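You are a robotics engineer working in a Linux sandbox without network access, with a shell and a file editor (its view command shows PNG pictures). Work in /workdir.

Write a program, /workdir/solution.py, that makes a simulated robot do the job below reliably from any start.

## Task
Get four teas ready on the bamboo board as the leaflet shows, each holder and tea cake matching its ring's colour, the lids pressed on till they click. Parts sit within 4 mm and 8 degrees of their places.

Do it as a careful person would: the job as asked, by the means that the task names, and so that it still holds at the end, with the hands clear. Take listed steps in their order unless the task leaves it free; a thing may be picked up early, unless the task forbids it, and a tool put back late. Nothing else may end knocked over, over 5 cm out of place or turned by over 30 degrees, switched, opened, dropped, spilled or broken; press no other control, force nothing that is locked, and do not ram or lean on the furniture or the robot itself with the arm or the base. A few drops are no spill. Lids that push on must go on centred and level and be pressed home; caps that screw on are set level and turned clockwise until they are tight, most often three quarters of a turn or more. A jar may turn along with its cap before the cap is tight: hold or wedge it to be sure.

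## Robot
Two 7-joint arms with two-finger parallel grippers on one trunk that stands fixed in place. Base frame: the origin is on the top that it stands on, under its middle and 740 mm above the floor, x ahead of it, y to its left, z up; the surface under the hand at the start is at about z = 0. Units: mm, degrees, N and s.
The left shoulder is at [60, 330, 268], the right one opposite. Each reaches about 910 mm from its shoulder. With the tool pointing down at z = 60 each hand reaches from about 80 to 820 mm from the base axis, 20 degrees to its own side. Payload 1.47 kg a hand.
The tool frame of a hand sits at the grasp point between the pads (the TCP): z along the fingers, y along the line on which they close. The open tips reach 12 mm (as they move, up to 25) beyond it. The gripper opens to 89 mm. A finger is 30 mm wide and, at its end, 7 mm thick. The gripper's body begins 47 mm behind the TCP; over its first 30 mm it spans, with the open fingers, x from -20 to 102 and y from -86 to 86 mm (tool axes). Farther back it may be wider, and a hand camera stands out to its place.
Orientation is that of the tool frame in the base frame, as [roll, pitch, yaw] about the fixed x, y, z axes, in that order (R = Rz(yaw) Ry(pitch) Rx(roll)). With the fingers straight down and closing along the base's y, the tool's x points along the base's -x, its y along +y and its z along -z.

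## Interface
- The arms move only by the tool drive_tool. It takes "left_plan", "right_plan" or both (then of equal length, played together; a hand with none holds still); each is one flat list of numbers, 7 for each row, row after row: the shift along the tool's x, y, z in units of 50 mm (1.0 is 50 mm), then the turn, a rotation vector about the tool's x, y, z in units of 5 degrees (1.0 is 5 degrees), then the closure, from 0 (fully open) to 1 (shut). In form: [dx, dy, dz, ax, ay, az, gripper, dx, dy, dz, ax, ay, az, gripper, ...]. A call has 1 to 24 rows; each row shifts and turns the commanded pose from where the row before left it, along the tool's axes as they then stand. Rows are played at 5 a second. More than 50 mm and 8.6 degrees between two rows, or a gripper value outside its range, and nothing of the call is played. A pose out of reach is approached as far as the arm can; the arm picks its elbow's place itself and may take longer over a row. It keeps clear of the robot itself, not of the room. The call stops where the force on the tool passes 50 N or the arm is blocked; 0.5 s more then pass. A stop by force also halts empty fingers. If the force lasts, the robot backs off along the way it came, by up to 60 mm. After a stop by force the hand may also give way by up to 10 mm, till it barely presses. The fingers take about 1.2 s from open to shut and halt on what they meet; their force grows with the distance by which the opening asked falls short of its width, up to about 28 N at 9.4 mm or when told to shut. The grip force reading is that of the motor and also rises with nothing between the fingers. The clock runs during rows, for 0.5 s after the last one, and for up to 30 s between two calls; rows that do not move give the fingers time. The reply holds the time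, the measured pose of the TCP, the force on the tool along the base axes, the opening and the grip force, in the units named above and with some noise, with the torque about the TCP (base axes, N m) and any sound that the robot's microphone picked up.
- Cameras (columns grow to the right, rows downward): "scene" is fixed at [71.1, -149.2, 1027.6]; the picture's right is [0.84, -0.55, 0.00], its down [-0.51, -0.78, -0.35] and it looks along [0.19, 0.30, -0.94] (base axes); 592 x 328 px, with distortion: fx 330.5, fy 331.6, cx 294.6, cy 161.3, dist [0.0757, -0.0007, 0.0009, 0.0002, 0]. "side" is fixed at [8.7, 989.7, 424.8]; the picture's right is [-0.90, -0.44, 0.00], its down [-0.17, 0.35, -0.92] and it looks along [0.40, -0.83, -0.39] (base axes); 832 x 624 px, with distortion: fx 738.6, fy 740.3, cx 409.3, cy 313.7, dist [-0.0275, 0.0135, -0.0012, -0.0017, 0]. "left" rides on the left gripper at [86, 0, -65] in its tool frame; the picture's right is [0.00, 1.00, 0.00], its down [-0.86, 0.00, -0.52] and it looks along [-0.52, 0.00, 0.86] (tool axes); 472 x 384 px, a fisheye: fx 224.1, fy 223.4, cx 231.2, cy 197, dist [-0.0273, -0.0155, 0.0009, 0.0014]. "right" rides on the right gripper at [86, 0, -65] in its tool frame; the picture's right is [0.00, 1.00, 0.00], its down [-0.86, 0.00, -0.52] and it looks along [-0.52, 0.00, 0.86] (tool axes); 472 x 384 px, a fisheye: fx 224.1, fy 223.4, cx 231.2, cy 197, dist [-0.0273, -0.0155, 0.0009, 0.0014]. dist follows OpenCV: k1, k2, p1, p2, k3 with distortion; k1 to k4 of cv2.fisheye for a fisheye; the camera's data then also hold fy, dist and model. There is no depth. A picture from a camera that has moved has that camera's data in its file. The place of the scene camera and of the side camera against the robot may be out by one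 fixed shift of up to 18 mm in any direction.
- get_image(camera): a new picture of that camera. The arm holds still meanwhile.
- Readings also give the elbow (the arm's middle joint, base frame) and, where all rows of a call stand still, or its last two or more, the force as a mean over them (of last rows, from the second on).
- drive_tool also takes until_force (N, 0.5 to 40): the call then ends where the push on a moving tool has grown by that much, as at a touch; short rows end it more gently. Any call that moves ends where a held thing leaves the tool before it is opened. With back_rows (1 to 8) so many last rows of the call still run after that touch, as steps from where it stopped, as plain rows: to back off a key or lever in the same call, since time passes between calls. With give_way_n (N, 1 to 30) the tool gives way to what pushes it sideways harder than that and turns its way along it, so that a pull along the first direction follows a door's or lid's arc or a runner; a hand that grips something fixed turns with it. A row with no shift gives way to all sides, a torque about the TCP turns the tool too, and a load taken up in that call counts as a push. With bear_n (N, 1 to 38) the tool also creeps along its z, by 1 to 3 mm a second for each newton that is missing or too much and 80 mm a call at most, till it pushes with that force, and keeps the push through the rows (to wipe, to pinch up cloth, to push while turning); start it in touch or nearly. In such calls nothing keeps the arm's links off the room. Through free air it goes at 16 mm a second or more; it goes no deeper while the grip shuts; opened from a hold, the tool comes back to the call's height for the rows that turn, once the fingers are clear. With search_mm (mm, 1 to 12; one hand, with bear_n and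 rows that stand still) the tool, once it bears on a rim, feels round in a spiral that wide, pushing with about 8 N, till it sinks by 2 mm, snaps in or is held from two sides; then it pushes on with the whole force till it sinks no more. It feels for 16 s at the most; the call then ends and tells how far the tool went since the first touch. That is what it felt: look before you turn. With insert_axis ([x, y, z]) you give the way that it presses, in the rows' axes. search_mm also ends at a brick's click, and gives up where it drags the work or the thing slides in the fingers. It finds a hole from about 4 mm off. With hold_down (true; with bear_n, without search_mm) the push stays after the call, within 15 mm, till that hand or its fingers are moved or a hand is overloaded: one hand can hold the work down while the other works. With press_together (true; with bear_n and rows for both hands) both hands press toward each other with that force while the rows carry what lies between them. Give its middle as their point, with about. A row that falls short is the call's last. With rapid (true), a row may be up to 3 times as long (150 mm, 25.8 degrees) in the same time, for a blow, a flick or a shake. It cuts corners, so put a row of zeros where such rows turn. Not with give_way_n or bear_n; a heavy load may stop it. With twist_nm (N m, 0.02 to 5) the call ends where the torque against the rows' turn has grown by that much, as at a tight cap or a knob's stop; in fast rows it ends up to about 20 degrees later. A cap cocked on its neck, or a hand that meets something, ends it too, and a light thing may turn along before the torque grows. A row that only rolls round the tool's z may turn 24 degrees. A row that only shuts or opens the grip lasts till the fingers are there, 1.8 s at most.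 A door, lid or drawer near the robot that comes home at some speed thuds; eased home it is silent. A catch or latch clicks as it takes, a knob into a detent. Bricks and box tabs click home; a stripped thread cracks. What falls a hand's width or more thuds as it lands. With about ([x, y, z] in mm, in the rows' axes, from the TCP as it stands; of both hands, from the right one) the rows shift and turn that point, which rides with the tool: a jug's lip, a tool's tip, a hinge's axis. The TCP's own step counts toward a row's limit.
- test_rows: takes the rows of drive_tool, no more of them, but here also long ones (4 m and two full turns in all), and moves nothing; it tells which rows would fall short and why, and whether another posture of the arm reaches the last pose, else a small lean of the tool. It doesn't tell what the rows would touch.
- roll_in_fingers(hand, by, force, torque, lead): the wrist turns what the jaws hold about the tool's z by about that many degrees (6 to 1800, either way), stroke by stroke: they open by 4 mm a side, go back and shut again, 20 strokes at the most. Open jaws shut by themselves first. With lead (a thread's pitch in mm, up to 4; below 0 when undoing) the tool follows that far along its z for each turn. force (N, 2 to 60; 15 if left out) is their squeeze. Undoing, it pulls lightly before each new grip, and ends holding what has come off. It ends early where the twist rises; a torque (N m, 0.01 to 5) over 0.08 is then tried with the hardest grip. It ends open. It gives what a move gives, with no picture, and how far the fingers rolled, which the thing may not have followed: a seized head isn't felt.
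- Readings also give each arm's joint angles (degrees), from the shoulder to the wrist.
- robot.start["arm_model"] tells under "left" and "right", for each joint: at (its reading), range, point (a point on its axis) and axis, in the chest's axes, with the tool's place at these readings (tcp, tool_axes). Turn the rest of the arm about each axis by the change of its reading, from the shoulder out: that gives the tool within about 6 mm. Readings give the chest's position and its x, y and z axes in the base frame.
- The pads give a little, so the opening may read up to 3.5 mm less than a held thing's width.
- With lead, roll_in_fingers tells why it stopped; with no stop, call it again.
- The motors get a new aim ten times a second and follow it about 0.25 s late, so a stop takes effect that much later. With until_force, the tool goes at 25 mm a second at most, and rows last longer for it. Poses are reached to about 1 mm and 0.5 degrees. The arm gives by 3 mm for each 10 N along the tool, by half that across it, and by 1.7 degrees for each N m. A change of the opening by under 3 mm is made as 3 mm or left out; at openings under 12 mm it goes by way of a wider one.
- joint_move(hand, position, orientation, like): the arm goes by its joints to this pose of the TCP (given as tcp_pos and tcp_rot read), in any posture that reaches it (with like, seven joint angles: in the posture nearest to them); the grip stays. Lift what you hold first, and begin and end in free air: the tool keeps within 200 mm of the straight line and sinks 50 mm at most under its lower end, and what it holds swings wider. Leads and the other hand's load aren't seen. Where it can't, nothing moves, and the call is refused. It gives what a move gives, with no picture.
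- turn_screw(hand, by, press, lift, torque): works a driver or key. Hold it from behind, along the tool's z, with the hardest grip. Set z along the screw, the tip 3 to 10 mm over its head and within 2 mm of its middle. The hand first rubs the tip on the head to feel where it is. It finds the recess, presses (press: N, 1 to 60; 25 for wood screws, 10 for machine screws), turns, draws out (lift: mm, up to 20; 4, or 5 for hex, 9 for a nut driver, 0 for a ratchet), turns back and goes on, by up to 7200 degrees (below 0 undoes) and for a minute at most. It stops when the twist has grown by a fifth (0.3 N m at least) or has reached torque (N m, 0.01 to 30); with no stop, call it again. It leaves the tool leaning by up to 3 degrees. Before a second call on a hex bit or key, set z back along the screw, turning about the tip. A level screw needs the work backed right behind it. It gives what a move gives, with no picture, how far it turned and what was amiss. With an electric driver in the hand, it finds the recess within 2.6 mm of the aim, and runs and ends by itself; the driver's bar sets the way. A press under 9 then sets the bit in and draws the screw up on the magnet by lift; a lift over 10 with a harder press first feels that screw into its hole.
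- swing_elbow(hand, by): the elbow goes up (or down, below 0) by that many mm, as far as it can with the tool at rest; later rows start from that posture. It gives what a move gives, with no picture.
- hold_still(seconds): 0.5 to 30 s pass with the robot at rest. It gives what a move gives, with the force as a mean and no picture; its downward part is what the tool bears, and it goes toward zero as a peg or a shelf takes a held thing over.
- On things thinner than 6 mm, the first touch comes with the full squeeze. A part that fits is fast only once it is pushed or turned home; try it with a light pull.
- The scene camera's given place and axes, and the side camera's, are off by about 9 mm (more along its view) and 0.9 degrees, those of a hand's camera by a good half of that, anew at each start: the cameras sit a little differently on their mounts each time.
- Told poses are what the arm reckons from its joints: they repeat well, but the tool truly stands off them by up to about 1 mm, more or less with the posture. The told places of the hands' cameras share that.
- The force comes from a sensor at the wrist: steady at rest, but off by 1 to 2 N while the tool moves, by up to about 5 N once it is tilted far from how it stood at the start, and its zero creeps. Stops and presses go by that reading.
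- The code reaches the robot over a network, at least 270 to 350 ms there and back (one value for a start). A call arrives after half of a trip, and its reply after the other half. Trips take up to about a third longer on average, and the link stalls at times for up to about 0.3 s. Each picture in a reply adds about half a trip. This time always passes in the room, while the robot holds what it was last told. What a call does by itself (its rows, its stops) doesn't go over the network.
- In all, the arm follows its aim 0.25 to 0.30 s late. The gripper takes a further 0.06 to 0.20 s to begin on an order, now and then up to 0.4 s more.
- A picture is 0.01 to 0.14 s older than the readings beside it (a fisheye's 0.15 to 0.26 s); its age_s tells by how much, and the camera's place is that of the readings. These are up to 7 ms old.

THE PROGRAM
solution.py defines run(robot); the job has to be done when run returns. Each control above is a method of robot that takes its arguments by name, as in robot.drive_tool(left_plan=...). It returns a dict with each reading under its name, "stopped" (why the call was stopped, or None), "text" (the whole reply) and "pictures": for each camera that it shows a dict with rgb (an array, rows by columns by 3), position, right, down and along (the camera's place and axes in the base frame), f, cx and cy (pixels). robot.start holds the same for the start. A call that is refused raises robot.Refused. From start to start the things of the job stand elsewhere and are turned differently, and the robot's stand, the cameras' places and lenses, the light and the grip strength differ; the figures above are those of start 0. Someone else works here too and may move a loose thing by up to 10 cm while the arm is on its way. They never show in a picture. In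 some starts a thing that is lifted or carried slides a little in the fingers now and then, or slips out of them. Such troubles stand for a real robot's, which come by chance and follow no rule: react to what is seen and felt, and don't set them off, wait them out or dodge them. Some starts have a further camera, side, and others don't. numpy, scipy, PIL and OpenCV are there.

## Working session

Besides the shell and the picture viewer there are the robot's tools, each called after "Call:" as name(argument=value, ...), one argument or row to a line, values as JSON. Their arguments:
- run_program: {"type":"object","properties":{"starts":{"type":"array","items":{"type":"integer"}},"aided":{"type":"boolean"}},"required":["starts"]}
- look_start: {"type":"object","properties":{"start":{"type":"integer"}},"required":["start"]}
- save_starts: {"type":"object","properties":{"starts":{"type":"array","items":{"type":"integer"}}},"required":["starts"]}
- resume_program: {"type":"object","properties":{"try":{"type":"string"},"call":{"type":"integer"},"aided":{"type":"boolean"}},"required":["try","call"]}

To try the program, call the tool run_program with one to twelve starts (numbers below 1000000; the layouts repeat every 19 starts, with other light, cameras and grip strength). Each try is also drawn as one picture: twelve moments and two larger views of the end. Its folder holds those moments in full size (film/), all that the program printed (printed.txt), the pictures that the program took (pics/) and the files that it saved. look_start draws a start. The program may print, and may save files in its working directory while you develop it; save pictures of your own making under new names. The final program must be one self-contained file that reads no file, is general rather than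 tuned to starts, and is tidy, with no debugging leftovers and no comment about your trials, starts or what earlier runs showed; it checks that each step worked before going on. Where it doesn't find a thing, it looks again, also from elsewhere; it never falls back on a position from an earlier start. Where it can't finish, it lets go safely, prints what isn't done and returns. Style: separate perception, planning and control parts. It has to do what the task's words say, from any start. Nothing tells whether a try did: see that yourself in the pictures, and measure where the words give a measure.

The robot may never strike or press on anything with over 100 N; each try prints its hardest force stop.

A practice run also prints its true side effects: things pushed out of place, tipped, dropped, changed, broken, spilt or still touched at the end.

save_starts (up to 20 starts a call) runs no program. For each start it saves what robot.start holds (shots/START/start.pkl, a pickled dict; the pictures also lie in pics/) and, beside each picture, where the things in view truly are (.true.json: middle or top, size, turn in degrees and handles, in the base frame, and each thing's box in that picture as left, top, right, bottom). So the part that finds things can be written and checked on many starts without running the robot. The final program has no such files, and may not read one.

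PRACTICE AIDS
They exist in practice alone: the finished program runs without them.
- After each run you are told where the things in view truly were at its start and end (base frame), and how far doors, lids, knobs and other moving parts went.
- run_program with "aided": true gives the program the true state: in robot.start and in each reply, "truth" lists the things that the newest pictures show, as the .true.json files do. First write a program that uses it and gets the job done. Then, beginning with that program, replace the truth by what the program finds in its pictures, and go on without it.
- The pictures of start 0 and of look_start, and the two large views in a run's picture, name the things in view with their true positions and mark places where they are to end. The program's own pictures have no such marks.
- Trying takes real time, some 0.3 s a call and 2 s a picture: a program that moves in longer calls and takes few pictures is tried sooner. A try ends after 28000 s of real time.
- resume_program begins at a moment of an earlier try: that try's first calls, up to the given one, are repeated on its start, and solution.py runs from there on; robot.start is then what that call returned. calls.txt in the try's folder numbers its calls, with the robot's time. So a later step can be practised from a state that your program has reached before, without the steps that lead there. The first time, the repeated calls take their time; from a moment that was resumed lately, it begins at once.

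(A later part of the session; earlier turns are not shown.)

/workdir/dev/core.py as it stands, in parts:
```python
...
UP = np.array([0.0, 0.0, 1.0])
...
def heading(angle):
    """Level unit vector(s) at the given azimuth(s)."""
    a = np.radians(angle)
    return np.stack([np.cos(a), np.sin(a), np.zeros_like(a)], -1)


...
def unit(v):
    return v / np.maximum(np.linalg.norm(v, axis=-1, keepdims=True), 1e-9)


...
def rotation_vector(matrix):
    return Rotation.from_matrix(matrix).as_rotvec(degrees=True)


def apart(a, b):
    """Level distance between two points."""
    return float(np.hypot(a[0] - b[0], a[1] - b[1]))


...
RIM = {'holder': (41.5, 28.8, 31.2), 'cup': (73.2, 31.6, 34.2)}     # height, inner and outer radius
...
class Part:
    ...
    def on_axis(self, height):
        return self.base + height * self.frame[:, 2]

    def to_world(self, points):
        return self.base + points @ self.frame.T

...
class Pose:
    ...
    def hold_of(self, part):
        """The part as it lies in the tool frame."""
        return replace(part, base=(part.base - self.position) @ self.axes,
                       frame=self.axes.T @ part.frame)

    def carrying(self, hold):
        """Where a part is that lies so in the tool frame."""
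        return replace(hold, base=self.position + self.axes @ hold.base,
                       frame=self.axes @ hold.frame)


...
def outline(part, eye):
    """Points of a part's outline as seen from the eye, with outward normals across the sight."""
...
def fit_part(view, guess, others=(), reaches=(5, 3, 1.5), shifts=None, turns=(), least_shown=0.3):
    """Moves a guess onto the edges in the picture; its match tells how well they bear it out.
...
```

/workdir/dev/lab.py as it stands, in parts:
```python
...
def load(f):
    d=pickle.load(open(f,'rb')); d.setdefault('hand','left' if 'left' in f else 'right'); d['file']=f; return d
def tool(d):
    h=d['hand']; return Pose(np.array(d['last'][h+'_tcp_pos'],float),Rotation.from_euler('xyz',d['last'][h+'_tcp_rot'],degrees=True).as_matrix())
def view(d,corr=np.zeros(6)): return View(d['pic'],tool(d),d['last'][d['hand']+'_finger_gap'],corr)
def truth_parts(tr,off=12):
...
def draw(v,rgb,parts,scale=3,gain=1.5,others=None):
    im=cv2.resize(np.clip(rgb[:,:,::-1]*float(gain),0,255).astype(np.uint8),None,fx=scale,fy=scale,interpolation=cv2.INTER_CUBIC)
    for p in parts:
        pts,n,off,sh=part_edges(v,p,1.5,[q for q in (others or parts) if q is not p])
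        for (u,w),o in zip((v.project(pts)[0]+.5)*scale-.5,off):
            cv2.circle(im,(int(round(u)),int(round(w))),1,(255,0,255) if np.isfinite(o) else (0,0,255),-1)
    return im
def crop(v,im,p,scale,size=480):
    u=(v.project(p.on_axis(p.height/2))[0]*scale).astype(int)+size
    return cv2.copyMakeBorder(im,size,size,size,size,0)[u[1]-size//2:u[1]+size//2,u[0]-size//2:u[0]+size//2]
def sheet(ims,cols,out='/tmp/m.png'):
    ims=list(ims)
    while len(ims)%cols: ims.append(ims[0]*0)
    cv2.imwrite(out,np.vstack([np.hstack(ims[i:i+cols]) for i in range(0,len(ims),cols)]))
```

View /tmp/m.png

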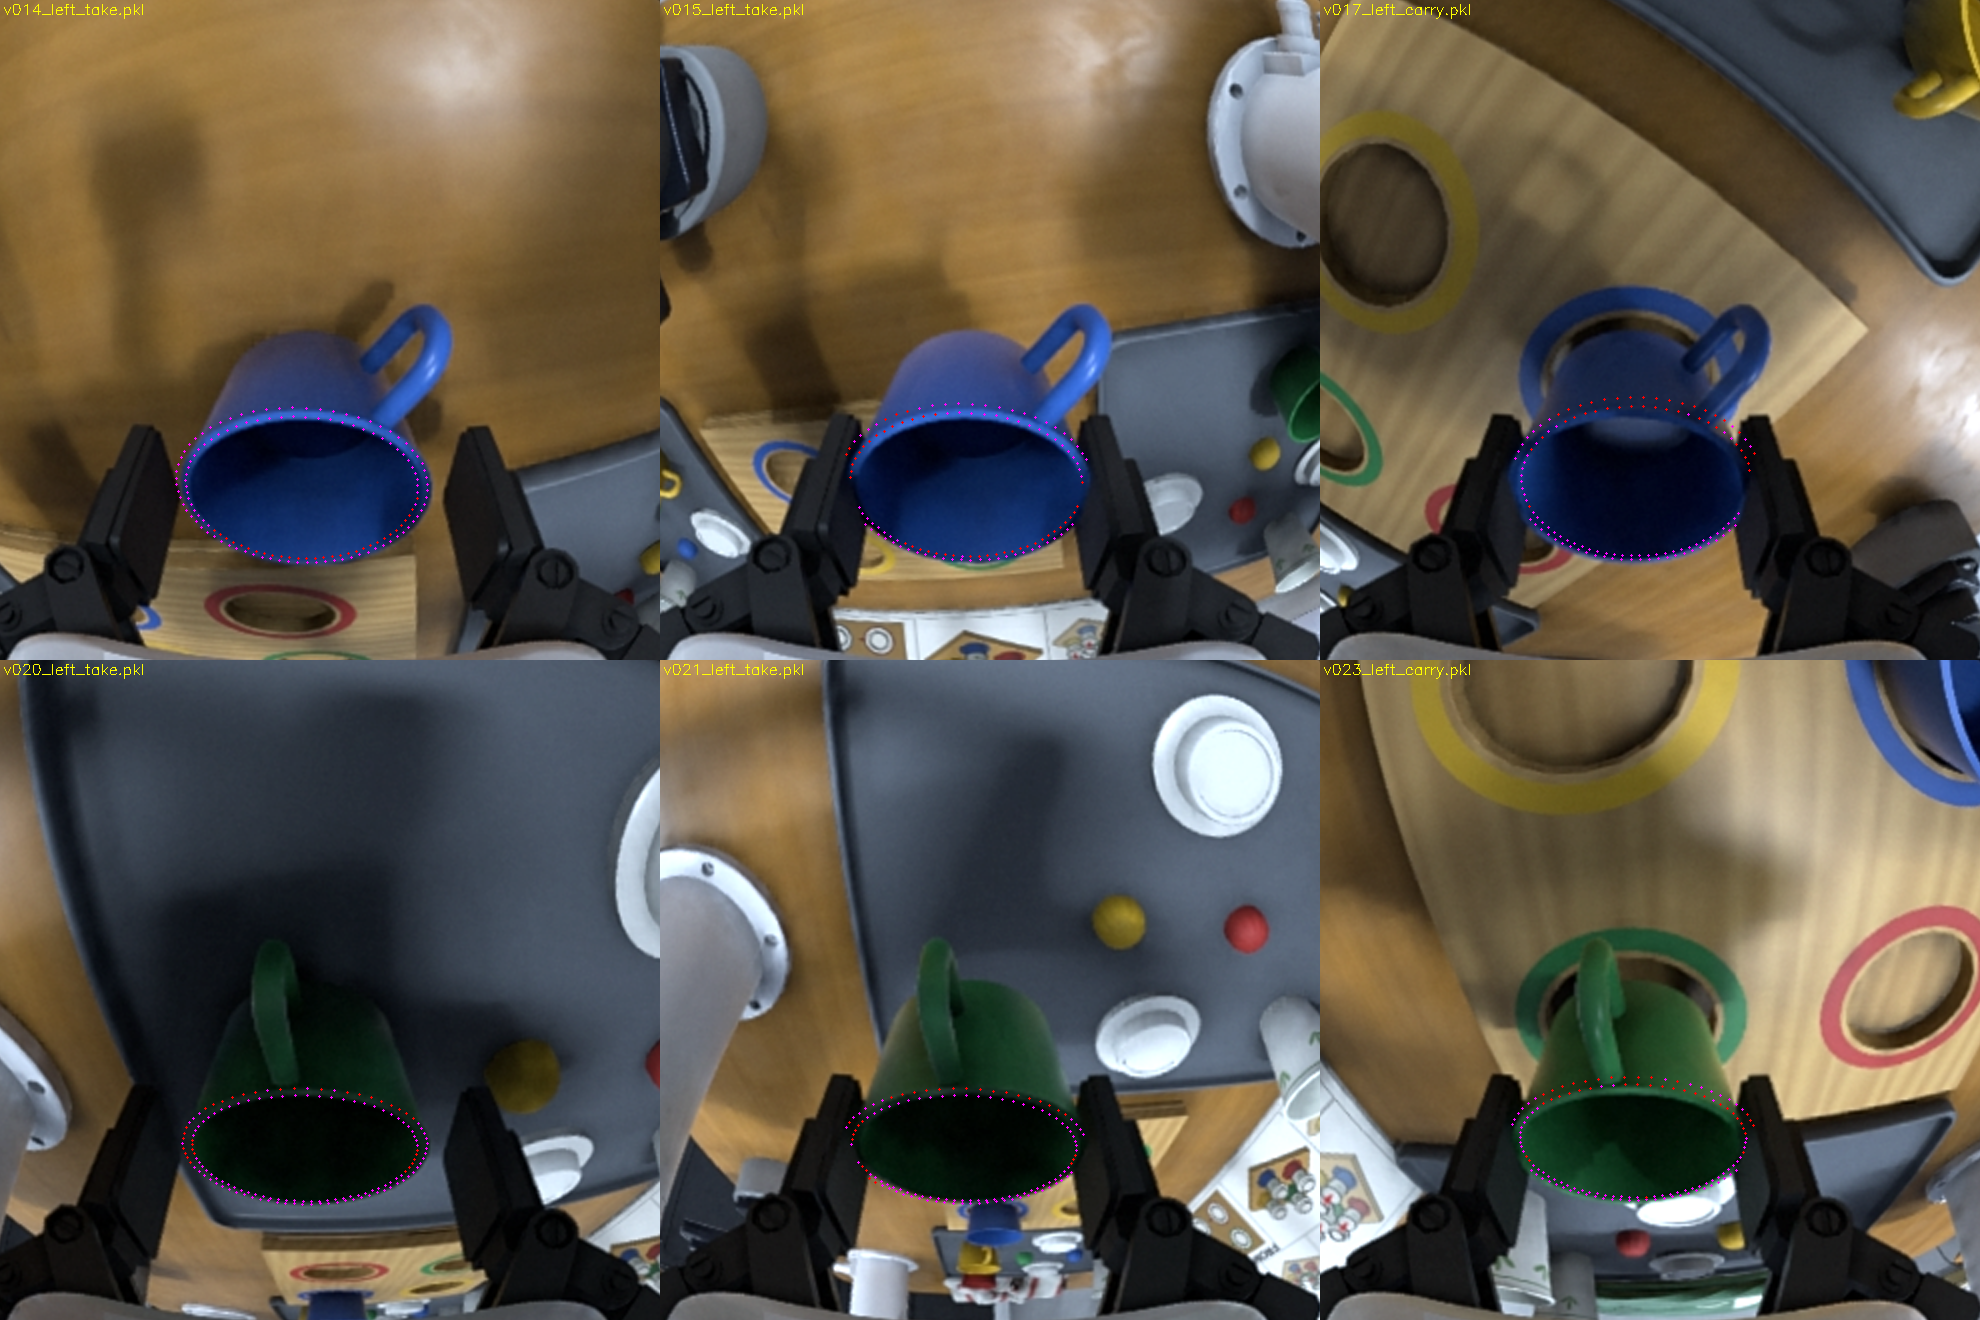

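```bash
cd /workdir && cat > dev/t10.py <<'E'
from lab import *
from scipy.optimize import minimize
import core
def L(n): 
    d=load(glob.glob(f'runs/012*/v{n:03d}*')[0]); return d,view(d,d['corr'])
def cont(part,eye):
    def rim(radius, outward):
        spokes = heading(np.arange(0, 360, 5.0))
        points = part.to_world(radius * spokes + core.RIM[part.kind][0] * UP)
        normals = unit(np.cross(points - eye, np.cross(UP, spokes) @ part.frame.T))
        return points, normals * outward * np.sign((normals @ part.frame * spokes).sum(1))[:, None]
    return [(part.colour,*outline(part,eye)),('bright', *rim(core.RIM[part.kind][1], -1))]
core.contours=cont
ims=[]
for grp in ([14,15,16,17],[20,21,22,23,24]):
    d,v=L(grp[0]); p=[q for q in truth_parts(d['truth']) if apart(q.base,v.tool.position)<30][0]
    print([ (t['size'],t['centre'],t['foot_top_z']) for t in d['truth'] if t['name'].startswith(p.colour+' cup h')])
    print('truth hold',v.tool.hold_of(p).base)
    q=fit_part(v,p); hold=v.tool.hold_of(q); print('standing fit',hold.base,q.match)
    for n in grp:
        d,v=L(n); x,y,z=v.tool.axes.T
        q=fit_part(v,v.tool.carrying(hold),shifts=(4*x,2*y,4*z),turns=(x,4*y)); h=v.tool.hold_of(q)
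        t=[t for t in d['truth'] if t['name'].startswith(p.colour+' cup h')][0]
        print(n,h.base,'top',h.on_axis(42),'rot',rotation_vector(h.frame@hold.frame.T),round(q.match,2),t['centre'],t['foot_top_z'],t['tilt'],v.tool.position)
        ims.append(crop(v,draw(v,d['pic']['rgb'],[q],3),q,3,520))
sheet(ims[:8],4)
E
python3 dev/t10.py
```

```text
[([86.0, 62.0, 42.0], [107.0, 144.0, 21.0], [0.0, 42.0])]
truth hold [ 1.25 -1.3  44.1 ]
standing fit [ 0.56 -0.26 44.1 ] 0.7586206896551724
14 [ 1.31 -0.45 43.64] top [ 0.94 -0.22  1.64] rot [0.41 0.5  0.  ] 0.77 [107.0, 144.0, 21.0] [0.0, 42.0] 0 [117.1 136.8  44.1]
15 [ 0.11  0.53 44.49] top [-0.34  0.73  2.49] rot [0.38 0.62 0.  ] 0.67 [107.0, 145.0, 127.0] [106.0, 148.0] 0 [117.1 136.5 150.3]
16 [-0.49 -1.59 45.76] top [-0.63 -1.48  3.76] rot [0.24 0.18 0.01] 0.69 [247.0, -30.0, 127.0] [104.0, 149.0] 2 [245.5 -16.7 149.9]
17 [ 2.6  -1.16 43.99] top [ 0.38 -1.25  2.04] rot [-0.02  3.02  0.  ] 0.71 [246.0, -32.0, 50.0] [27.0, 73.0] 2 [244.3 -17.5  73.2]
[([86.0, 62.0, 42.0], [224.0, 365.0, 25.0], [4.0, 46.0])]
truth hold [ 6.9  -0.36 46.1 ]
standing fit [ 6.89  0.09 46.11] 0.75
20 [ 7.23  0.25 45.82] top [-0.16  0.37  4.48] rot [-0.23  0.13  0.  ] 0.77 [224.0, 365.0, 25.0] [4.0, 46.0] 0 [225.5 354.3  50.6]
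21 [ 6.34  0.94 47.09] top [-0.78  1.52  5.7 ] rot [ 0.4  -0.25  0.  ] 0.65 [224.0, 364.0, 124.0] [103.0, 145.0] 0 [225.9 353.6 150. ]
22 [ 4.88 -0.87 47.31] top [-2.37 -0.59  5.94] rot [-0.01 -0.06  0.  ] 0.85 [350.0, 83.0, 124.0] [102.0, 145.0] 1 [350.2  93.6 149.9]
23 [ 5.6  -1.22 47.15] top [-1.85 -0.98  5.82] rot [-0.07  0.22 -0.  ] 0.72 [347.0, 81.0, 48.0] [26.0, 70.0] 1 [346.8  92.   74.2]
24 [ 5.98 -1.13 47.18] top [-1.48 -0.77  5.85] rot [ 0.09  0.23 -0.  ] 0.72 [347.0, 80.0, 49.0] [27.0, 71.0] 2 [347.   91.1  75. ]
```

View /tmp/m.png

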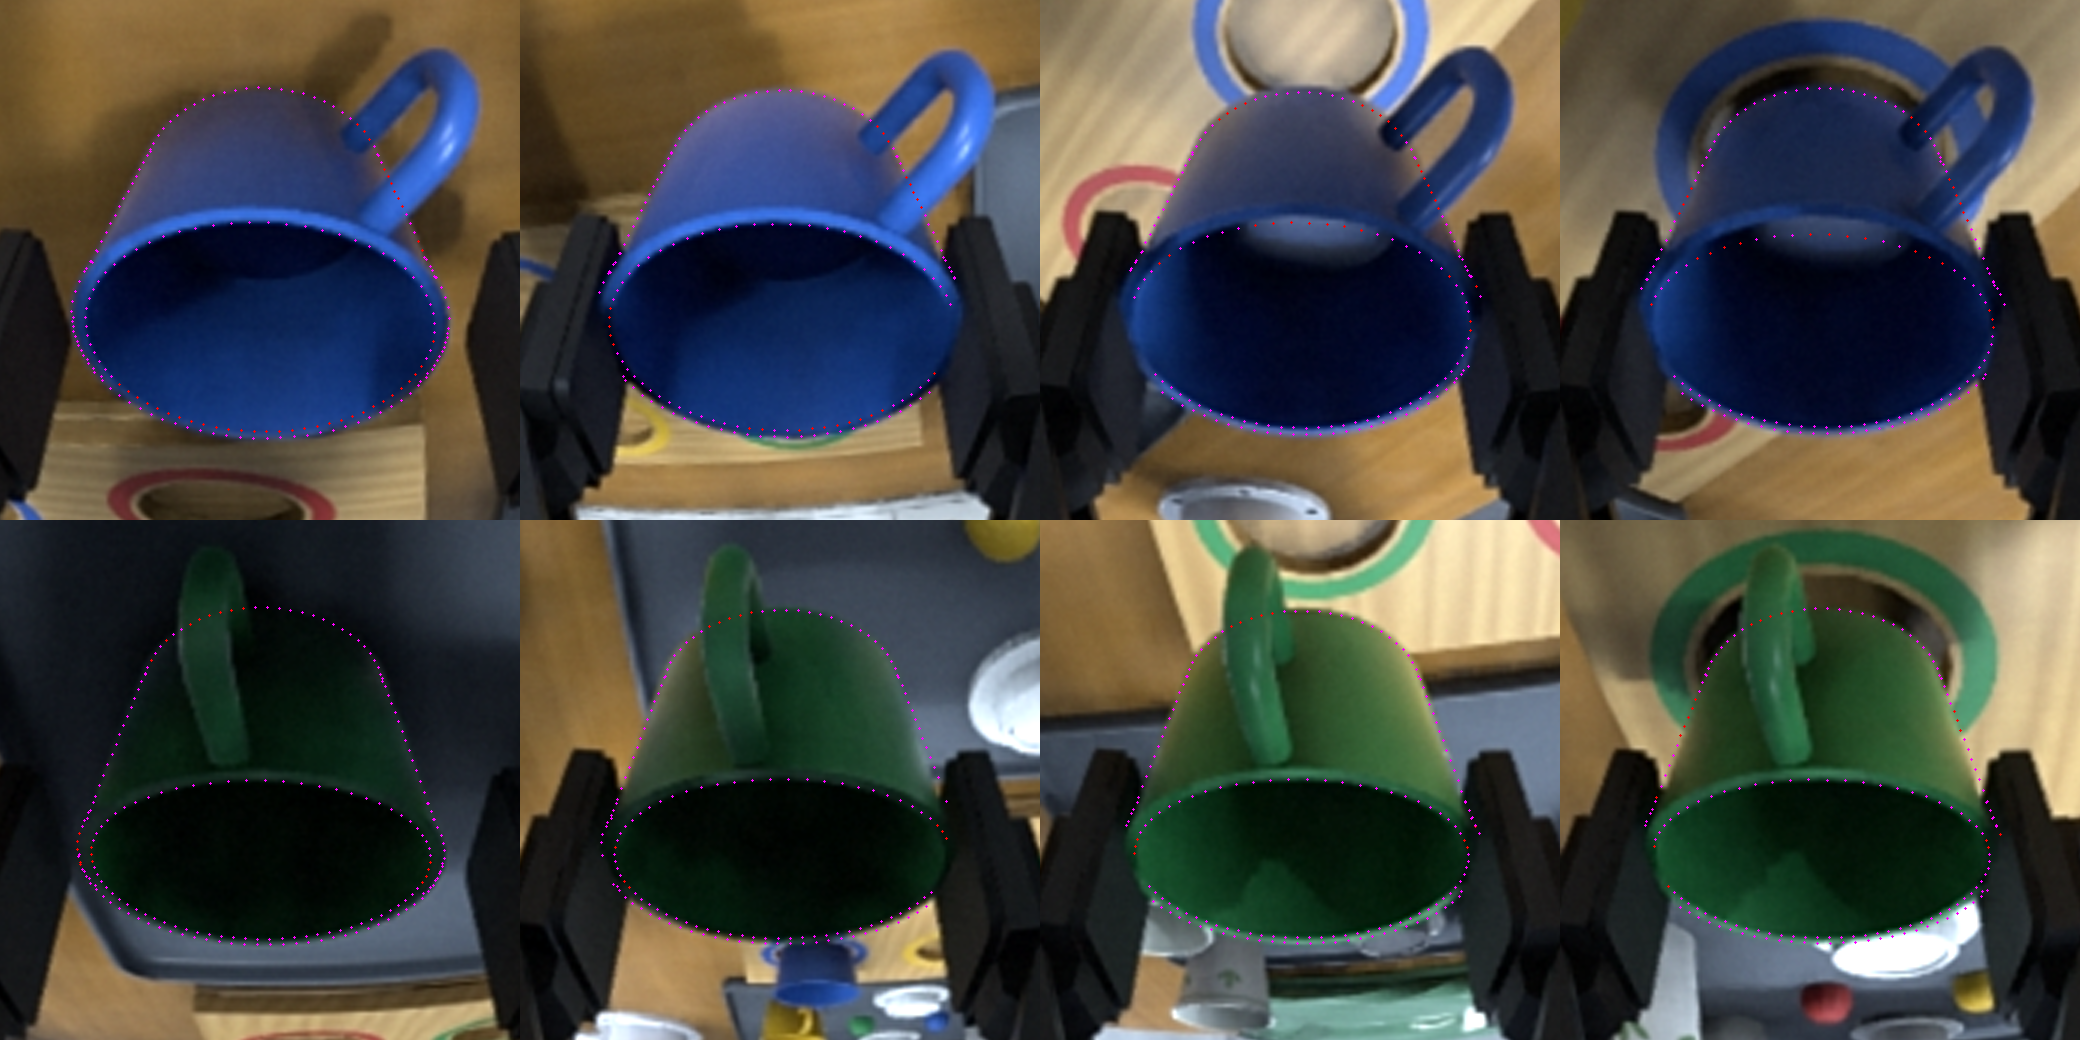

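```bash
cd /workdir && cat > dev/t11.py <<'E'
from lab import *
for n in range(0,25):
    d=load(glob.glob(f'runs/012*/v{n:03d}*')[0]); v=view(d)
    print(n,(v.told_eye-v.tool.position)@v.tool.axes,rotation_vector(v.tool.axes.T@v.told_axes),d['pic']['right'],d['pic'].get('age_s'))
print(d['pic'].keys(), d['last'].keys())
E
python3 dev/t11.py; grep -n "get_image" -A3 runs/012_start2/calls.txt | head -20
```

```text
0 [ 86.03   0.26 -64.4 ] [-24.33 -24.38  87.59] [-1.   -0.01  0.  ] 0.196
1 [ 85.88  -0.07 -64.5 ] [-24.33 -24.32  87.62] [-0.8 -0.6  0. ] 0.215
2 [ 86.66  -0.07 -64.5 ] [-24.43 -24.38  87.6 ] [ 0.84 -0.54  0.  ] 0.194
3 [ 86.55  -0.23 -64.5 ] [-24.4  -24.37  87.6 ] [ 0.84 -0.54  0.  ] 0.216
4 [ 86.66   0.29 -64.65] [-24.37 -24.51  87.58] [ 0.22  0.97 -0.  ] 0.195
5 [ 86.01  -0.15 -64.55] [-24.37 -24.36  87.53] [-1.  0. -0.] 0.222
6 [ 86.28  -1.43 -64.26] [-24.46 -24.24  87.08] [ 0. -1.  0.] 0.21
7 [ 87.48   0.55 -63.86] [-24.51 -24.38  87.59] [ 0.86 -0.52 -0.  ] 0.235
8 [ 86.18  -1.09 -63.45] [-24.39 -24.36  87.55] [-0.78 -0.63 -0.  ] 0.228
9 [ 86.45  -1.26 -63.8 ] [-24.34 -24.32  87.59] [-0.78 -0.63  0.  ] 0.217
10 [ 85.14   0.31 -63.85] [-24.41 -24.48  87.57] [-0.33  0.94 -0.  ] 0.219
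11 [ 86.59   1.16 -63.85] [-24.39 -24.39  87.55] [ 1. -0.  0.] 0.239
12 [ 87.41  -0.63 -63.75] [-24.42 -24.36  87.53] [ 0. -1.  0.] 0.229
13 [ 85.21   0.63 -64.2 ] [-24.38 -24.47  87.51] [0.17 0.99 0.  ] 0.215
14 [ 85.53   0.5  -63.7 ] [-24.36 -24.42  87.53] [ 0.17  0.98 -0.  ] 0.22
15 [ 85.35   0.55 -63.95] [-24.46 -24.47  87.52] [ 0.17  0.98 -0.  ] 0.213
16 [ 86.33  -1.32 -63.73] [-24.31 -24.34  87.61] [-0.81 -0.58  0.01] 0.234
17 [ 86.76  -1.13 -63.73] [-24.35 -24.39  87.62] [-0.8  -0.6   0.01] 0.217
18 [ 86.5   -1.15 -63.7 ] [-24.33 -24.36  87.53] [-0.8 -0.6  0. ] 0.208
19 [ 86.75   1.15 -63.73] [-24.51 -24.43  87.58] [ 1. -0.  0.] 0.231
20 [ 86.91   0.98 -63.96] [-24.47 -24.37  87.57] [ 1.   -0.    0.01] 0.24
21 [ 87.14   0.99 -63.8 ] [-24.46 -24.47  87.61] [1. 0. 0.] 0.219
22 [ 85.84  -0.58 -64.09] [-24.31 -24.44  87.54] [-0.99  0.14  0.01] 0.221
23 [ 85.65  -1.12 -63.65] [-24.35 -24.37  87.52] [-0.99  0.12  0.  ] 0.237
24 [ 85.88  -0.98 -63.53] [-24.32 -24.38  87.52] [-0.99  0.13  0.  ] 0.242
dict_keys(['position', 'right', 'down', 'along', 'f', 'cx', 'cy', 'fy', 'dist', 'model', 'age_s', 'rgb']) dict_keys(['stopped', 'text', 'time', 'left_tcp_pos', 'left_tcp_rot', 'left_contact_force', 'left_mean force', 'left_moment', 'left_finger_gap', 'left_finger_force', 'left_joint angles', 'left_elbow', 'right_tcp_pos', 'right_tcp_rot', 'right_contact_force', 'right_mean force', 'right_moment', 'right_finger_gap', 'right_finger_force', 'right_joint angles', 'right_elbow', "left joints allow a turn about the tool's z of", 'chest position', 'chest axes'])
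5:5 18.7 s get_image
6-6 21.6 s drive_tool
7:7 21.9 s get_image
8-8 26.4 s drive_tool
9:9 26.8 s get_image
10-10 28.9 s drive_tool
11:11 29.2 s get_image
12-12 34.0 s drive_tool
13:13 34.3 s get_image
14-14 40.8 s drive_tool
15-15 44.3 s drive_tool
16:16 44.7 s get_image
17-17 49.6 s drive_tool
18:18 49.9 s get_image
19-19 56.7 s drive_tool
20-20 61.2 s drive_tool
21:21 61.6 s get_image
22-22 66.1 s drive_tool
23:23 66.4 s get_image
24-24 68.5 s drive_tool
```

```bash
cd /workdir && cat > dev/t11.py <<'E'
from lab import *
for r in sys.argv[1:]:
  print(r)
  for f in sorted(glob.glob(f'runs/{r}/v*pkl')):
    d=load(f); v=view(d)
    print(f.split('/')[-1][:14],v.told_eye-v.tool.position-v.tool.axes@(86,0,-65),v.tool.position,round(v.tool.turn))
E
python3 dev/t11.py 012_start2 011_start0 011_start5; cat start0/pics/000_left.json; grep -n "get_image\|pictures" dev/collect.py
```

```text
012_start2
v000_right_loc [-0.26 -0.03 -0.6 ] [300.1  20.2 258.4] -90
v001_right_cal [-0.02  0.14 -0.5 ] [262.   11.6 129.2] -53
v002_right_cal [ 0.3   0.59 -0.5 ] [297.9  38.4 199.3] 57
v003_right_cal [ 0.1   0.59 -0.5 ] [255.9  65.4 129. ] 57
v004_right_cal [-0.58  0.43 -0.35] [288.3  -5.  129.1] 167
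v005_right_sur [ 0.15 -0.01 -0.45] [ 319.9 -290.7  259.2] -90
v006_right_sur [ 0.29  1.42 -0.75] [ 230.1 -130.7  220.2] 0
v007_left_cali [ 1.23  0.98 -1.15] [334.1  15.5 129.3] 59
v008_left_cali [ 0.97  0.55 -1.55] [295.8  39.1 199.3] -51
v009_left_cali [ 1.26  0.44 -1.2 ] [334.6  70.6 129.3] -51
v010_left_cali [ 0.71  0.57 -1.15] [310.5  -3.4 129.2] -161
v011_left_surv [ 1.16  0.59 -1.15] [319.7 370.7 260.1] 90
v012_left_surv [ 1.41  0.62 -1.25] [229.8 209.9 220. ] 0
v013_left_appr [ 0.88  0.49 -0.8 ] [117.3 137.3 149.8] 170
v014_left_take [ 0.55  0.41 -1.3 ] [117.1 136.8  44.1] 170
v015_left_take [ 0.74  0.43 -1.05] [117.1 136.5 150.3] 170
v016_left_carr [ 1.28  0.47 -1.27] [245.5 -16.7 149.9] -54
v017_left_carr [ 1.39  0.02 -1.25] [244.3 -17.5  73.2] -53
v018_left_chec [ 1.22  0.27 -1.3 ] [244.8 -15.9 150.4] -53
v019_left_appr [ 1.16  0.52 -1.38] [226.3 355.1 149.8] 90
v020_left_take [ 0.99  0.72 -1.18] [225.5 354.3  50.6] 90
v021_left_take [ 0.99  0.92 -1.38] [225.9 353.6 150. ] 90
v022_left_carr [ 0.61  0.23 -0.88] [350.2  93.6 149.9] -98
v023_left_carr [ 1.18  0.42 -1.28] [346.8  92.   74.2] -97
v024_left_carr [ 1.01  0.21 -1.44] [347.   91.1  75. ] -97
011_start0
v000_right_fir [-0.11 -0.3  -0.6 ] [300.4  20.5 260.1] -90
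v001_right_cal [-0.09 -0.52 -0.3 ] [229.  107.3 129.6] -43
v002_right_cal [-0.23  0.26 -0.45] [260.3 140.1 200.4] 67
v003_right_cal [ 0.07  0.26 -0.55] [214.  159.6 130.7] 67
v004_right_cal [-0.72 -0.01 -0.65] [257.7  95.1 130.4] 177
v005_right_tra [-0.47 -0.49 -0.65] [ 319.5 -189.8  261.2] -90
v006_right_nea [ 0.41 -0.25 -0.65] [ 229.2 -149.6  240.7] 0
v007_right_out [-0.07  0.14 -0.8 ] [ 229.1 -499.5  240.2] 0
v008_left_cal0 [-0.65  1.28 -0.75] [301.1 122.2 130.3] 67
v009_left_cal1 [-0.36  0.73 -0.95] [260.5 140.1 200.7] -43
v010_left_cal2 [-0.35  0.58 -0.85] [294.1 176.4 131. ] -43
v011_left_cal3 [-1.32  0.99 -1.15] [280.4  99.8 130.8] -153
v012_left_tray [-0.69  1.37 -1.  ] [320.7 470.4 259.7] 90
v013_left_near [-0.23  1.25 -1.2 ] [230.  150.4 240. ] 0
v014_left_oute [-0.23  0.59 -0.7 ] [230.3 500.7 240. ] 0
011_start5
v000_right_fir [-0.19 -0.21 -0.25] [300.   19.2 260.5] -90
v001_right_cal [-0.16 -0.37 -0.35] [256.1   7.3 130.3] -52
v002_right_cal [-0.26  0.48 -0.6 ] [291.5  35.  200.6] 58
v003_right_cal [ 0.18  0.28 -0.45] [249.5  61.3 130.6] 58
v004_right_cal [-0.81  0.05 -0.15] [282.   -9.6 131.1] 168
v005_right_tra [-0.24 -0.17 -0.7 ] [ 320.4 -294.8  261.3] -90
v006_right_nea [ 0.11  0.21 -0.45] [ 229.8 -149.9  240.2] 0
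v007_right_out [ 0.    0.96 -1.4 ] [ 229.6 -501.   240.8] 0
v008_left_cal0 [ 0.27  1.23 -0.95] [329.1  11.3 131.5] 58
v009_left_cal1 [ 0.27  0.73 -0.75] [291.5  35.7 201.7] -52
v010_left_cal2 [ 0.57  0.93 -1.15] [330.3  66.6 132. ] -52
v011_left_cal3 [-0.32  0.67 -0.95] [305.   -6.8 132. ] -162
v012_left_tray [-0.09  1.07 -1.  ] [320.1 365.5 262.3] 90
v013_left_near [ 0.19  1.24 -1.05] [229.5 150.1 241.2] 0
v014_left_oute [ 0.2   0.87 -0.8 ] [230.  500.4 240.9] 0
{"position": [349.2, 456.1, 343.6], "right": [-0.0001, 1.0, 0.0016], "down": [0.8575, -0.0007, 0.5144], "along": [0.5144, 0.0014, -0.8575], "f": 224.1, "cx": 231.2, "cy": 197.0, "fy": 223.4, "dist": [-0.0273, -0.0155, 0.0009, 0.0014], "model": "fisheye", "age_s": 0.233}8:    def get_image(s,camera):
9:        r=s.r.get_image(camera=camera)
10:        pickle.dump(dict(pic=r['pictures'][camera],hand=camera,last={k:v for k,v in s.last.items() if k not in('pictures','truth')},truth=r.get('truth')),open(f'v{s.n:03d}_{camera}{s.tag}.pkl','wb')); s.n+=1
```

```bash
cd /workdir && grep -rn "get_image" runs/002_start2/solution.py runs/003_start2/solution.py | head; for r in 002 003 004; do head -c 1500 runs/${r}_start2/printed.txt; echo; done; cat dev/base.py | head -80
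```

```text
runs/002_start2/solution.py:38:        r=s.r.get_image(camera=c)
runs/002_start2/solution.py:50:    r=robot.get_image(camera='scene'); print(r.keys()); print(r['text'])
runs/003_start2/solution.py:38:        r=s.r.get_image(camera=c)
left to [300 380 330] err [-0.3  0.6 -0.4] rot [-179.9, 0.0, 180.0] F [0.3, -0.8, 0.3] gap 88.7 0.1 J [44.9, -59.6, -30.8, 135.8, -26.5, 98.8, -156.3] t 2.1
right to [406.4  40.  283. ] err [-0.   0.   0.4] rot [179.9, 27.8, -180.0] F [1.5, 0.8, -2.0] gap 88.7 0.2 J [64.0, -6.2, -8.7, 121.1, -30.2, 52.2, -108.7] t 4.1
dict_keys(['stopped', 'text', 'time', 'left_tcp_pos', 'left_tcp_rot', 'left_contact_force', 'left_moment', 'left_finger_gap', 'left_finger_force', 'left_joint angles', 'left_elbow', 'right_tcp_pos', 'right_tcp_rot', 'right_contact_force', 'right_moment', 'right_finger_gap', 'right_finger_force', 'right_joint angles', 'right_elbow', "right joints allow a turn about the tool's z of", 'chest position', 'chest axes', 'truth', 'pictures']) dict_keys([])
time: 4.1
left_tcp_pos: [300.0, 380.2, 329.7]
left_tcp_rot: [-180.0, 0.0, 180.0]
left_contact_force: [0.3, -0.7, 0.7]
left_moment: [0.09, 0.04, 0.0]
left_finger_gap: 88.7
left_finger_force: 0.1
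left_joint angles: [44.9, -59.5, -30.8, 135.7, -26.5, 98.8, -156.2]
left_elbow: [-83.9, 511.2, 456.1]
right_tcp_pos: [406.4, 40.0, 283.4]
right_tcp_rot: [179.9, 27.8, -180.0]
right_contact_force: [1.5, 0.8, -2.0]
right_moment: [-0.11, 0.08, -0.08]
right_finger_gap: 88.7
right_finger_force: 0.2
right_joint angles: [64.0, -6.2, -8.7, 121.1, -30.2, 52.2, -108.7]
right_elbow: [76.0, -315.0, 565.2]
right joints allow a turn about the tool's z of: [280.0, -60.0]
chest position: [-0.1, 0.0, 268.1]
chest axes: [[1.0, 0.0001, 0.0], [-0.
left to [350 400 330] err [ 0.4 -0.8  0.2] rot [-180.0, 0.0, 180.0] F [0.5, -0.9, -0.2] gap 88.7 0.1 J [46.8, -50.3, -37.6, 129.6, -28.1, 93.6, -161.3] t 2.8
right to [437.2  40.  288.6] err [0.  0.6 0.5] rot [-179.9, 30.8, -179.9] F [0.8, 1.3, -1.7] gap 88.7 0.0 J [63.2, -3.7, -10.3, 118.8, -33.1, 50.1, -109.0] t 4.7
right to [599.5 130.  232.7] err [ 0.1 -0.5  1.4] rot [180.0, 31.1, 180.0] F [1.4, 1.4, -1.7] gap 88.7 0.1 J [55.1, 32.8, -12.6, 80.8, -20.8, 46.5, -122.6] t 7.3
right to [599.5  40.  232.7] err [-0.3  0.1 -0.5] rot [180.0, 31.1, 180.0] F [1.2, 1.4, -2.2] gap 88.7 0.0 J [50.8, 20.5, -13.7, 100.1, -23.7, 37.6, -125.0] t 9.9
right to [599.5 -60.  232.7] err [ 0.4  0.9 -0.6] rot [179.8, 31.1, -180.0] F [1.4, 1.5, -2.1] gap 88.7 0.0 J [44.1, 9.9, -15.2, 115.1, -24.8, 30.1, -131.5] t 11.9
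right to [539.3 -70.  117.5] err [-0.6 -1.  -0. ] rot [-179.9, 30.8, -180.0] F [1.8, 1.3, -2.0] gap 88.7 0.0 J [52.0, 13.0, -23.7, 130.9, -44.5, 14.0, -108.6] t 14.1
right to [539.3  30.  117.5] err [0.6 0.4 0.3] rot [-180.0, 31.0, 179.8] F [1.3, 1.5, -2.2] gap 88.7 0.1 J [55.4, 22.1, -16.7, 116.8, -38.3, 22.5, -105.4] t 16.1
right to [539.3 140.  117.5] err [-0.1 -0.3 -0.2] rot [-179.9, 31.1, 179.8] F [1.9, 1.4, -2.1] gap 88.7 0.0 J [59.8, 34.8, -12.8, 96.2, -30.9, 33.1, -105.6] t 18.1
right to [350  40 220] err [ 0.7 -1.3  0.1] rot [179.7, 0.5, -179.5] F [-0.3, 0.1, 0.0] gap 88.7 0.1 J [50.7, 0.1, 1.1, 118.3, -0.2, 61.0, -128.5] t 20.7
right to [295  40 100] err [-1.4  0.1  0.7] r
left to [350 400 330] err [ 0.4 -0.8  0.2] rot [-180.0, 0.0, 180.0] F [0.5, -0.9, -0.2] gap 88.7 0.1 J [46.8, -50.3, -37.6, 129.6, -28.1, 93.6, -161.3] t 2.8
right to [350  40 220] err [-0.8  0.7  0.3] rot [-179.8, 0.0, 179.9] F [-0.6, 0.1, 0.3] gap 88.7 0.0 J [69.0, 0.7, -17.0, 117.5, 0.1, 62.0, -127.9] t 4.7
zero [350.0, 40.7, 220.1] [-180.0, 0.0, 179.9]
zero [350.0, 40.7, 220.1] [-180.0, 0.0, 179.9]
x-0.5 [348.9, 40.0, 220.1] [-180.0, 0.1, 179.9]
x-0.5 [349.0, 40.0, 220.2] [-180.0, 0.0, 179.9]
x-0.5 [349.0, 40.0, 220.2] [-180.0, 0.0, 179.9]
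x-0.5 [347.5, 40.3, 220.1] [-180.0, 0.1, 179.9]
x+0.5 [347.7, 40.3, 220.1] [-180.0, 0.0, 179.9]
x+0.5 [349.2, 40.1, 220.1] [-180.0, 0.0, 179.9]
x+0.5 [349.1, 40.1, 220.0] [-180.0, 0.0, 179.9]
x+0.5 [350.0, 40.7, 219.9] [-180.0, 0.0, 179.9]
right to [300   0 150] err [-0.5 -0.7  0.4] rot [179.9, 0.1, 180.0] F [0.0, -0.1, -0.2] gap 88.7 0.1 J [69.0, -6.1, -14.8, 137.2, -2.2, 48.6, -124.3] t 17.4
right to [300   0 150] err [ 0.5 -0.5  0. ] rot [-180.0, 0.0, 179.9] F [-0.1, -0.2, 0.2] gap 88.7 0.0 J [68.9, -5.8, -14.9, 136.9, -2.0, 48.7, -124.5] t 18.4
right to [300   0 150] err [-0.2  0.6  0.1] rot [-180.0, 0.0, 179.9] F [0.2, 0.5, 0.2] gap 88.7 0.0 J [69.0, -5.7, -14.8, 136.8, -2.0, 48.7, -124.4] t 19.5
{'stopped': None, 'text': "right hand would fall short: row 1, 2 (row 1: the arm would meet the robot's body; short by 22.0 mm and 0.0 degrees; no clear posture reaches the last pose from here; it does with the tool turned by [-11.0, 11.0,
import numpy as np, cv2, pickle
from scipy.spatial.transform import Rotation as Rot
SH={'left':np.array([60,330.]),'right':np.array([60,-330.])}
def rpy(r): return Rot.from_euler('xyz', r, degrees=True).as_matrix()
def wrap(a): return (a+180)%360-180
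def tool(phi,lean=0.0):
    """camera side at azimuth phi; lean>0: fingers point away from the camera side (camera goes down); """
    return Rot.from_euler('z', phi-180, degrees=True).as_matrix() @ Rot.from_euler('y', -lean, degrees=True).as_matrix() @ np.diag([-1.,1.,-1.])
def az(h,p): return np.degrees(np.arctan2(p[1]-SH[h][1],p[0]-SH[h][0]))
class Bot:
    def __init__(s, robot):
        s.r=robot; s.last=robot.start; s.grip={'left':0.,'right':0.}; s.cmd={}; s.st={}
        for h in SH: s.sync(h)
    def pose(s,h):
        return np.array(s.last[h+'_tcp_pos'],float), rpy(s.last[h+'_tcp_rot'])
    def sync(s,h):
        p,R=s.pose(h); s.cmd[h]=(p,R)
        phi=np.degrees(np.arctan2(R[1,1],R[0,1]))+90
        j7=s.last[h+'_joint angles'][6]*(1 if h=='left' else -1)
        a=az(h,p); phi=a+j7+wrap(phi-a-j7)
        lean=np.degrees(np.arcsin(-R[2,0]))
        s.st[h]=(p,phi,lean)
    def plan(s,h,way,step=45.,turn=8.,st=None):
        p0,f0,l0=st or s.st[h]; R0=s.cmd[h][1] if st is None else tool(f0,l0)
        out=[]; pc=p0
        for p1,f1,l1 in way:
            p1=np.array(p1,float); a=az(h,p1); f1=a+wrap(f1-a)
            n=max(1,int(np.ceil(max(np.linalg.norm(p1-p0)/step,np.hypot(f1-f0,l1-l0)/turn))))
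            for i in range(1,n+1):
                t=i/n; p=p0+(p1-p0)*t; R=tool(f0+(f1-f0)*t,l0+(l1-l0)*t)
                out.append(list(R0.T@(p-pc)/50)+list(np.degrees(Rot.from_matrix(R0.T@R).as_rotvec())/5)+[s.grip[h]])
                pc,R0=p,R
            p0,f0,l0=p1,f1,l1
        return out,(p0,f0,l0)
    def test(s,h,way):
        rows,_=s.plan(h,way,step=300,turn=45)
        return s.r.test_rows(**{h+'_plan':[float(x) for r in rows for x in r]})['text']
    def play(s,h,rows,**kw):
        for i in range(0,len(rows),24):
            s.last=s.r.drive_tool(**{h+'_plan':[float(x) for r in rows[i:i+24] for x in r]},**kw)
            if s.last['stopped']: print('STOP',s.last['stopped']); s.sync(h); return False
        return True
    def show(s,h,tag=''):
        L=s.last
        extra={k:v for k,v in L.items() if not k.startswith(('left_','right_','chest','truth','pictures','text','time','stopped')) and 'allow a turn' not in k}
        print(tag,h,L[h+'_tcp_pos'],L[h+'_tcp_rot'],'F',L[h+'_contact_force'],'M',L[h+'_moment'],'gap',L[h+'_finger_gap'],L[h+'_finger_force'],'J',[round(j) for j in L[h+'_joint angles']],'t',L['time'],extra or '')
    def move(s,h,p,phi=None,lean=None,step=45.,**kw):
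        phi=s.st[h][1] if phi is None else phi; lean=s.st[h][2] if lean is None else lean
        rows,st=s.plan(h,[(p,phi,lean)],step)
        if s.play(h,rows,**kw): s.st[h]=st; s.cmd[h]=(st[0],tool(st[1],st[2]))
        s.show(h,'to %s'%np.round(p,1))
    def jaw(s,h,gap):
        s.grip[h]=float(np.clip(1-gap/89.,0,1)); s.play(h,[[0]*6+[s.grip[h]]]*2); s.show(h,'jaw %.1f'%gap)
    def pic(s,c,name=None):
        r=s.r.get_image(camera=c)
        p=r['pictures'][c]
        if name: pickle.dump(dict(pic=p,last={k:v for k,v in s.last.items() if k!='pictures'},truth=r.get('truth')),open(name+'.pkl','wb'))
        return p
    def settle(s,h):
        s.play(h,[[0]*6+[s.grip[h]]]*2)
    def fine(s,h,p,phi=None,lean=None,step=45.):
        phi=s.st[h][1] if phi is None else phi; lean=s.st[h][2] if lean is None else lean
        p=np.array(p,float)
        rows,st=s.plan(h,[(p,phi,lean)],step)
        s.play(h,rows+[[0]*6+[s.grip[h]]]*2); s.st[h]=st; s.cmd[h]=(st[0],tool(st[1],st[2]))
        for i in range(3):
            e=p-s.pose(h)[0]
            if np.abs(e).max()<.6: break
            s.play(h,[list(s.cmd[h][1].T@e*.7/50)+[0,0,0,s.grip[h]]]+[[0]*6+[s.grip[h]]]*2)
        s.show(h,'fine(%d) %s'%(i,np.round(p,1)))
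    def truth(s,*names):
        r=s.r.get_image(camera='side')
        for t in r['truth'] if isinstance(r['truth'],list) else r['truth']['things']:
            if np.hypot(t['centre'][0]-347,t['centre'][1]+16)<40: print('   T',t['name'],t['centre'],t['yaw'],t['tilt'],t['foot_top_z'])
```

```bash
cd /workdir && for r in runs/011_* runs/012*; do echo $r; ls -l --time-style=full-iso $r | awk '{print $7,$9}' | sort | sed -n '2p;3p;$p'; tail -1 $r/calls.txt; done; python3 - <<'E'
import pickle,glob,numpy as np
from scipy.spatial.transform import Rotation as R
for f in sorted(glob.glob('shots/*/start.pkl'))[:19]:
    s=pickle.load(open(f,'rb')); o=[]
    for h in('left','right'):
        A=R.from_euler('xyz',s[h+'_tcp_rot'],degrees=True).as_matrix(); p=s['pictures'][h]
        o+=[np.round((np.array(p['position'])-s[h+'_tcp_pos'])@A,1),np.round(np.array(p['along'])@A,2)]
    print(f,*o,list(s['pictures']))
E
```

```text
runs/011_start0
00:00:00.000000000 calls.txt
00:00:00.000000000 film.png
13:23:48.926814136 film
50 87.2 s get_image
runs/011_start12
00:00:00.000000000 calls.txt
00:00:00.000000000 film.png
13:24:02.482813527 film
51 98.2 s get_image
runs/011_start5
00:00:00.000000000 calls.txt
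00:00:00.000000000 film.png
13:23:59.770813649 film
51 96.5 s get_image
runs/011_start9
00:00:00.000000000 calls.txt
00:00:00.000000000 film.png
13:24:00.902813598 film
51 94.2 s get_image
runs/012_start2
00:00:00.000000000 calls.txt
00:00:00.000000000 film.png
13:41:57.998765227 film
123 219.9 s drive_tool
shots/0/start.pkl [ 86.8   1.  -64.1] [-0.52  0.    0.86] [ 86.5  -0.  -64.5] [-0.52  0.    0.86] ['scene', 'right', 'left', 'side']
shots/1/start.pkl [ 86.6  -1.  -63.9] [-0.52  0.    0.86] [ 86.   -0.2 -64.5] [-0.52  0.    0.86] ['scene', 'right', 'left', 'side']
shots/10/start.pkl [ 85.4   0.9 -63.9] [-0.52  0.    0.86] [ 86.7   0.1 -64.5] [-0.52  0.    0.86] ['scene', 'right', 'left', 'side']
shots/11/start.pkl [ 87.1  -0.5 -64. ] [-0.52  0.    0.86] [ 86.3  -0.1 -64.6] [-0.52 -0.    0.86] ['scene', 'right', 'left', 'side']
shots/12/start.pkl [ 87.   -0.4 -63.9] [-0.52  0.    0.86] [ 86.1  -0.2 -64.5] [-0.52  0.    0.86] ['scene', 'right', 'left', 'side']
shots/13/start.pkl [ 85.6   1.  -63.9] [-0.52  0.    0.86] [ 86.5   0.3 -64.4] [-0.52  0.    0.86] ['scene', 'right', 'left', 'side']
shots/14/start.pkl [ 85.7   1.  -63.6] [-0.52 -0.    0.86] [ 86.5   0.  -64.5] [-0.52 -0.    0.86] ['scene', 'right', 'left', 'side']
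shots/15/start.pkl [ 87.5  -0.  -64. ] [-0.52 -0.    0.86] [ 86.3  -0.2 -64.5] [-0.52 -0.    0.86] ['scene', 'right', 'left', 'side']
shots/16/start.pkl [ 86.9  -1.  -63.7] [-0.52 -0.    0.86] [ 83.7   0.  -60.8] [-0.52 -0.    0.86] ['scene', 'right', 'left', 'side']
shots/17/start.pkl [ 85.6   0.9 -63.9] [-0.52  0.    0.86] [ 86.6   0.2 -64.4] [-0.52  0.    0.86] ['scene', 'right', 'left', 'side']
shots/18/start.pkl [ 87.4  -0.1 -64. ] [-0.52 -0.    0.86] [ 86.1  -0.4 -64.7] [-0.52 -0.    0.86] ['scene', 'right', 'left', 'side']
shots/2/start.pkl [ 84.9   0.4 -63.9] [-0.52 -0.    0.86] [ 86.5   0.3 -64.7] [-0.52 -0.    0.86] ['scene', 'right', 'left', 'side']
shots/3/start.pkl [ 87.1   1.1 -63.8] [-0.52 -0.    0.86] [ 86.7  -0.1 -64.5] [-0.52 -0.    0.86] ['scene', 'right', 'left', 'side']
shots/4/start.pkl [ 86.1  -1.5 -63.5] [-0.52 -0.    0.86] [ 85.9   0.1 -64.1] [-0.52 -0.    0.86] ['scene', 'right', 'left', 'side']
shots/5/start.pkl [ 86.4   1.  -64. ] [-0.52  0.    0.85] [ 86.6  -0.2 -64.5] [-0.52  0.    0.85] ['scene', 'right', 'left', 'side']
shots/6/start.pkl [ 87.2   0.1 -64.2] [-0.52 -0.    0.86] [ 86.4  -0.4 -64.6] [-0.52 -0.    0.86] ['scene', 'right', 'left', 'side']
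shots/7/start.pkl [ 85.9  -0.7 -64.4] [-0.52  0.    0.86] [ 86.    0.1 -64.5] [-0.52  0.    0.86] ['scene', 'right', 'left', 'side']
shots/8/start.pkl [ 85.2  -0.8 -63.9] [-0.52 -0.    0.86] [ 86.    0.2 -64.3] [-0.52 -0.    0.86] ['scene', 'right', 'left', 'side']
shots/9/start.pkl [ 86.5   1.1 -64. ] [-0.52  0.    0.86] [ 86.6  -0.  -64.5] [-0.52  0.    0.86] ['scene', 'right', 'left', 'side']
```

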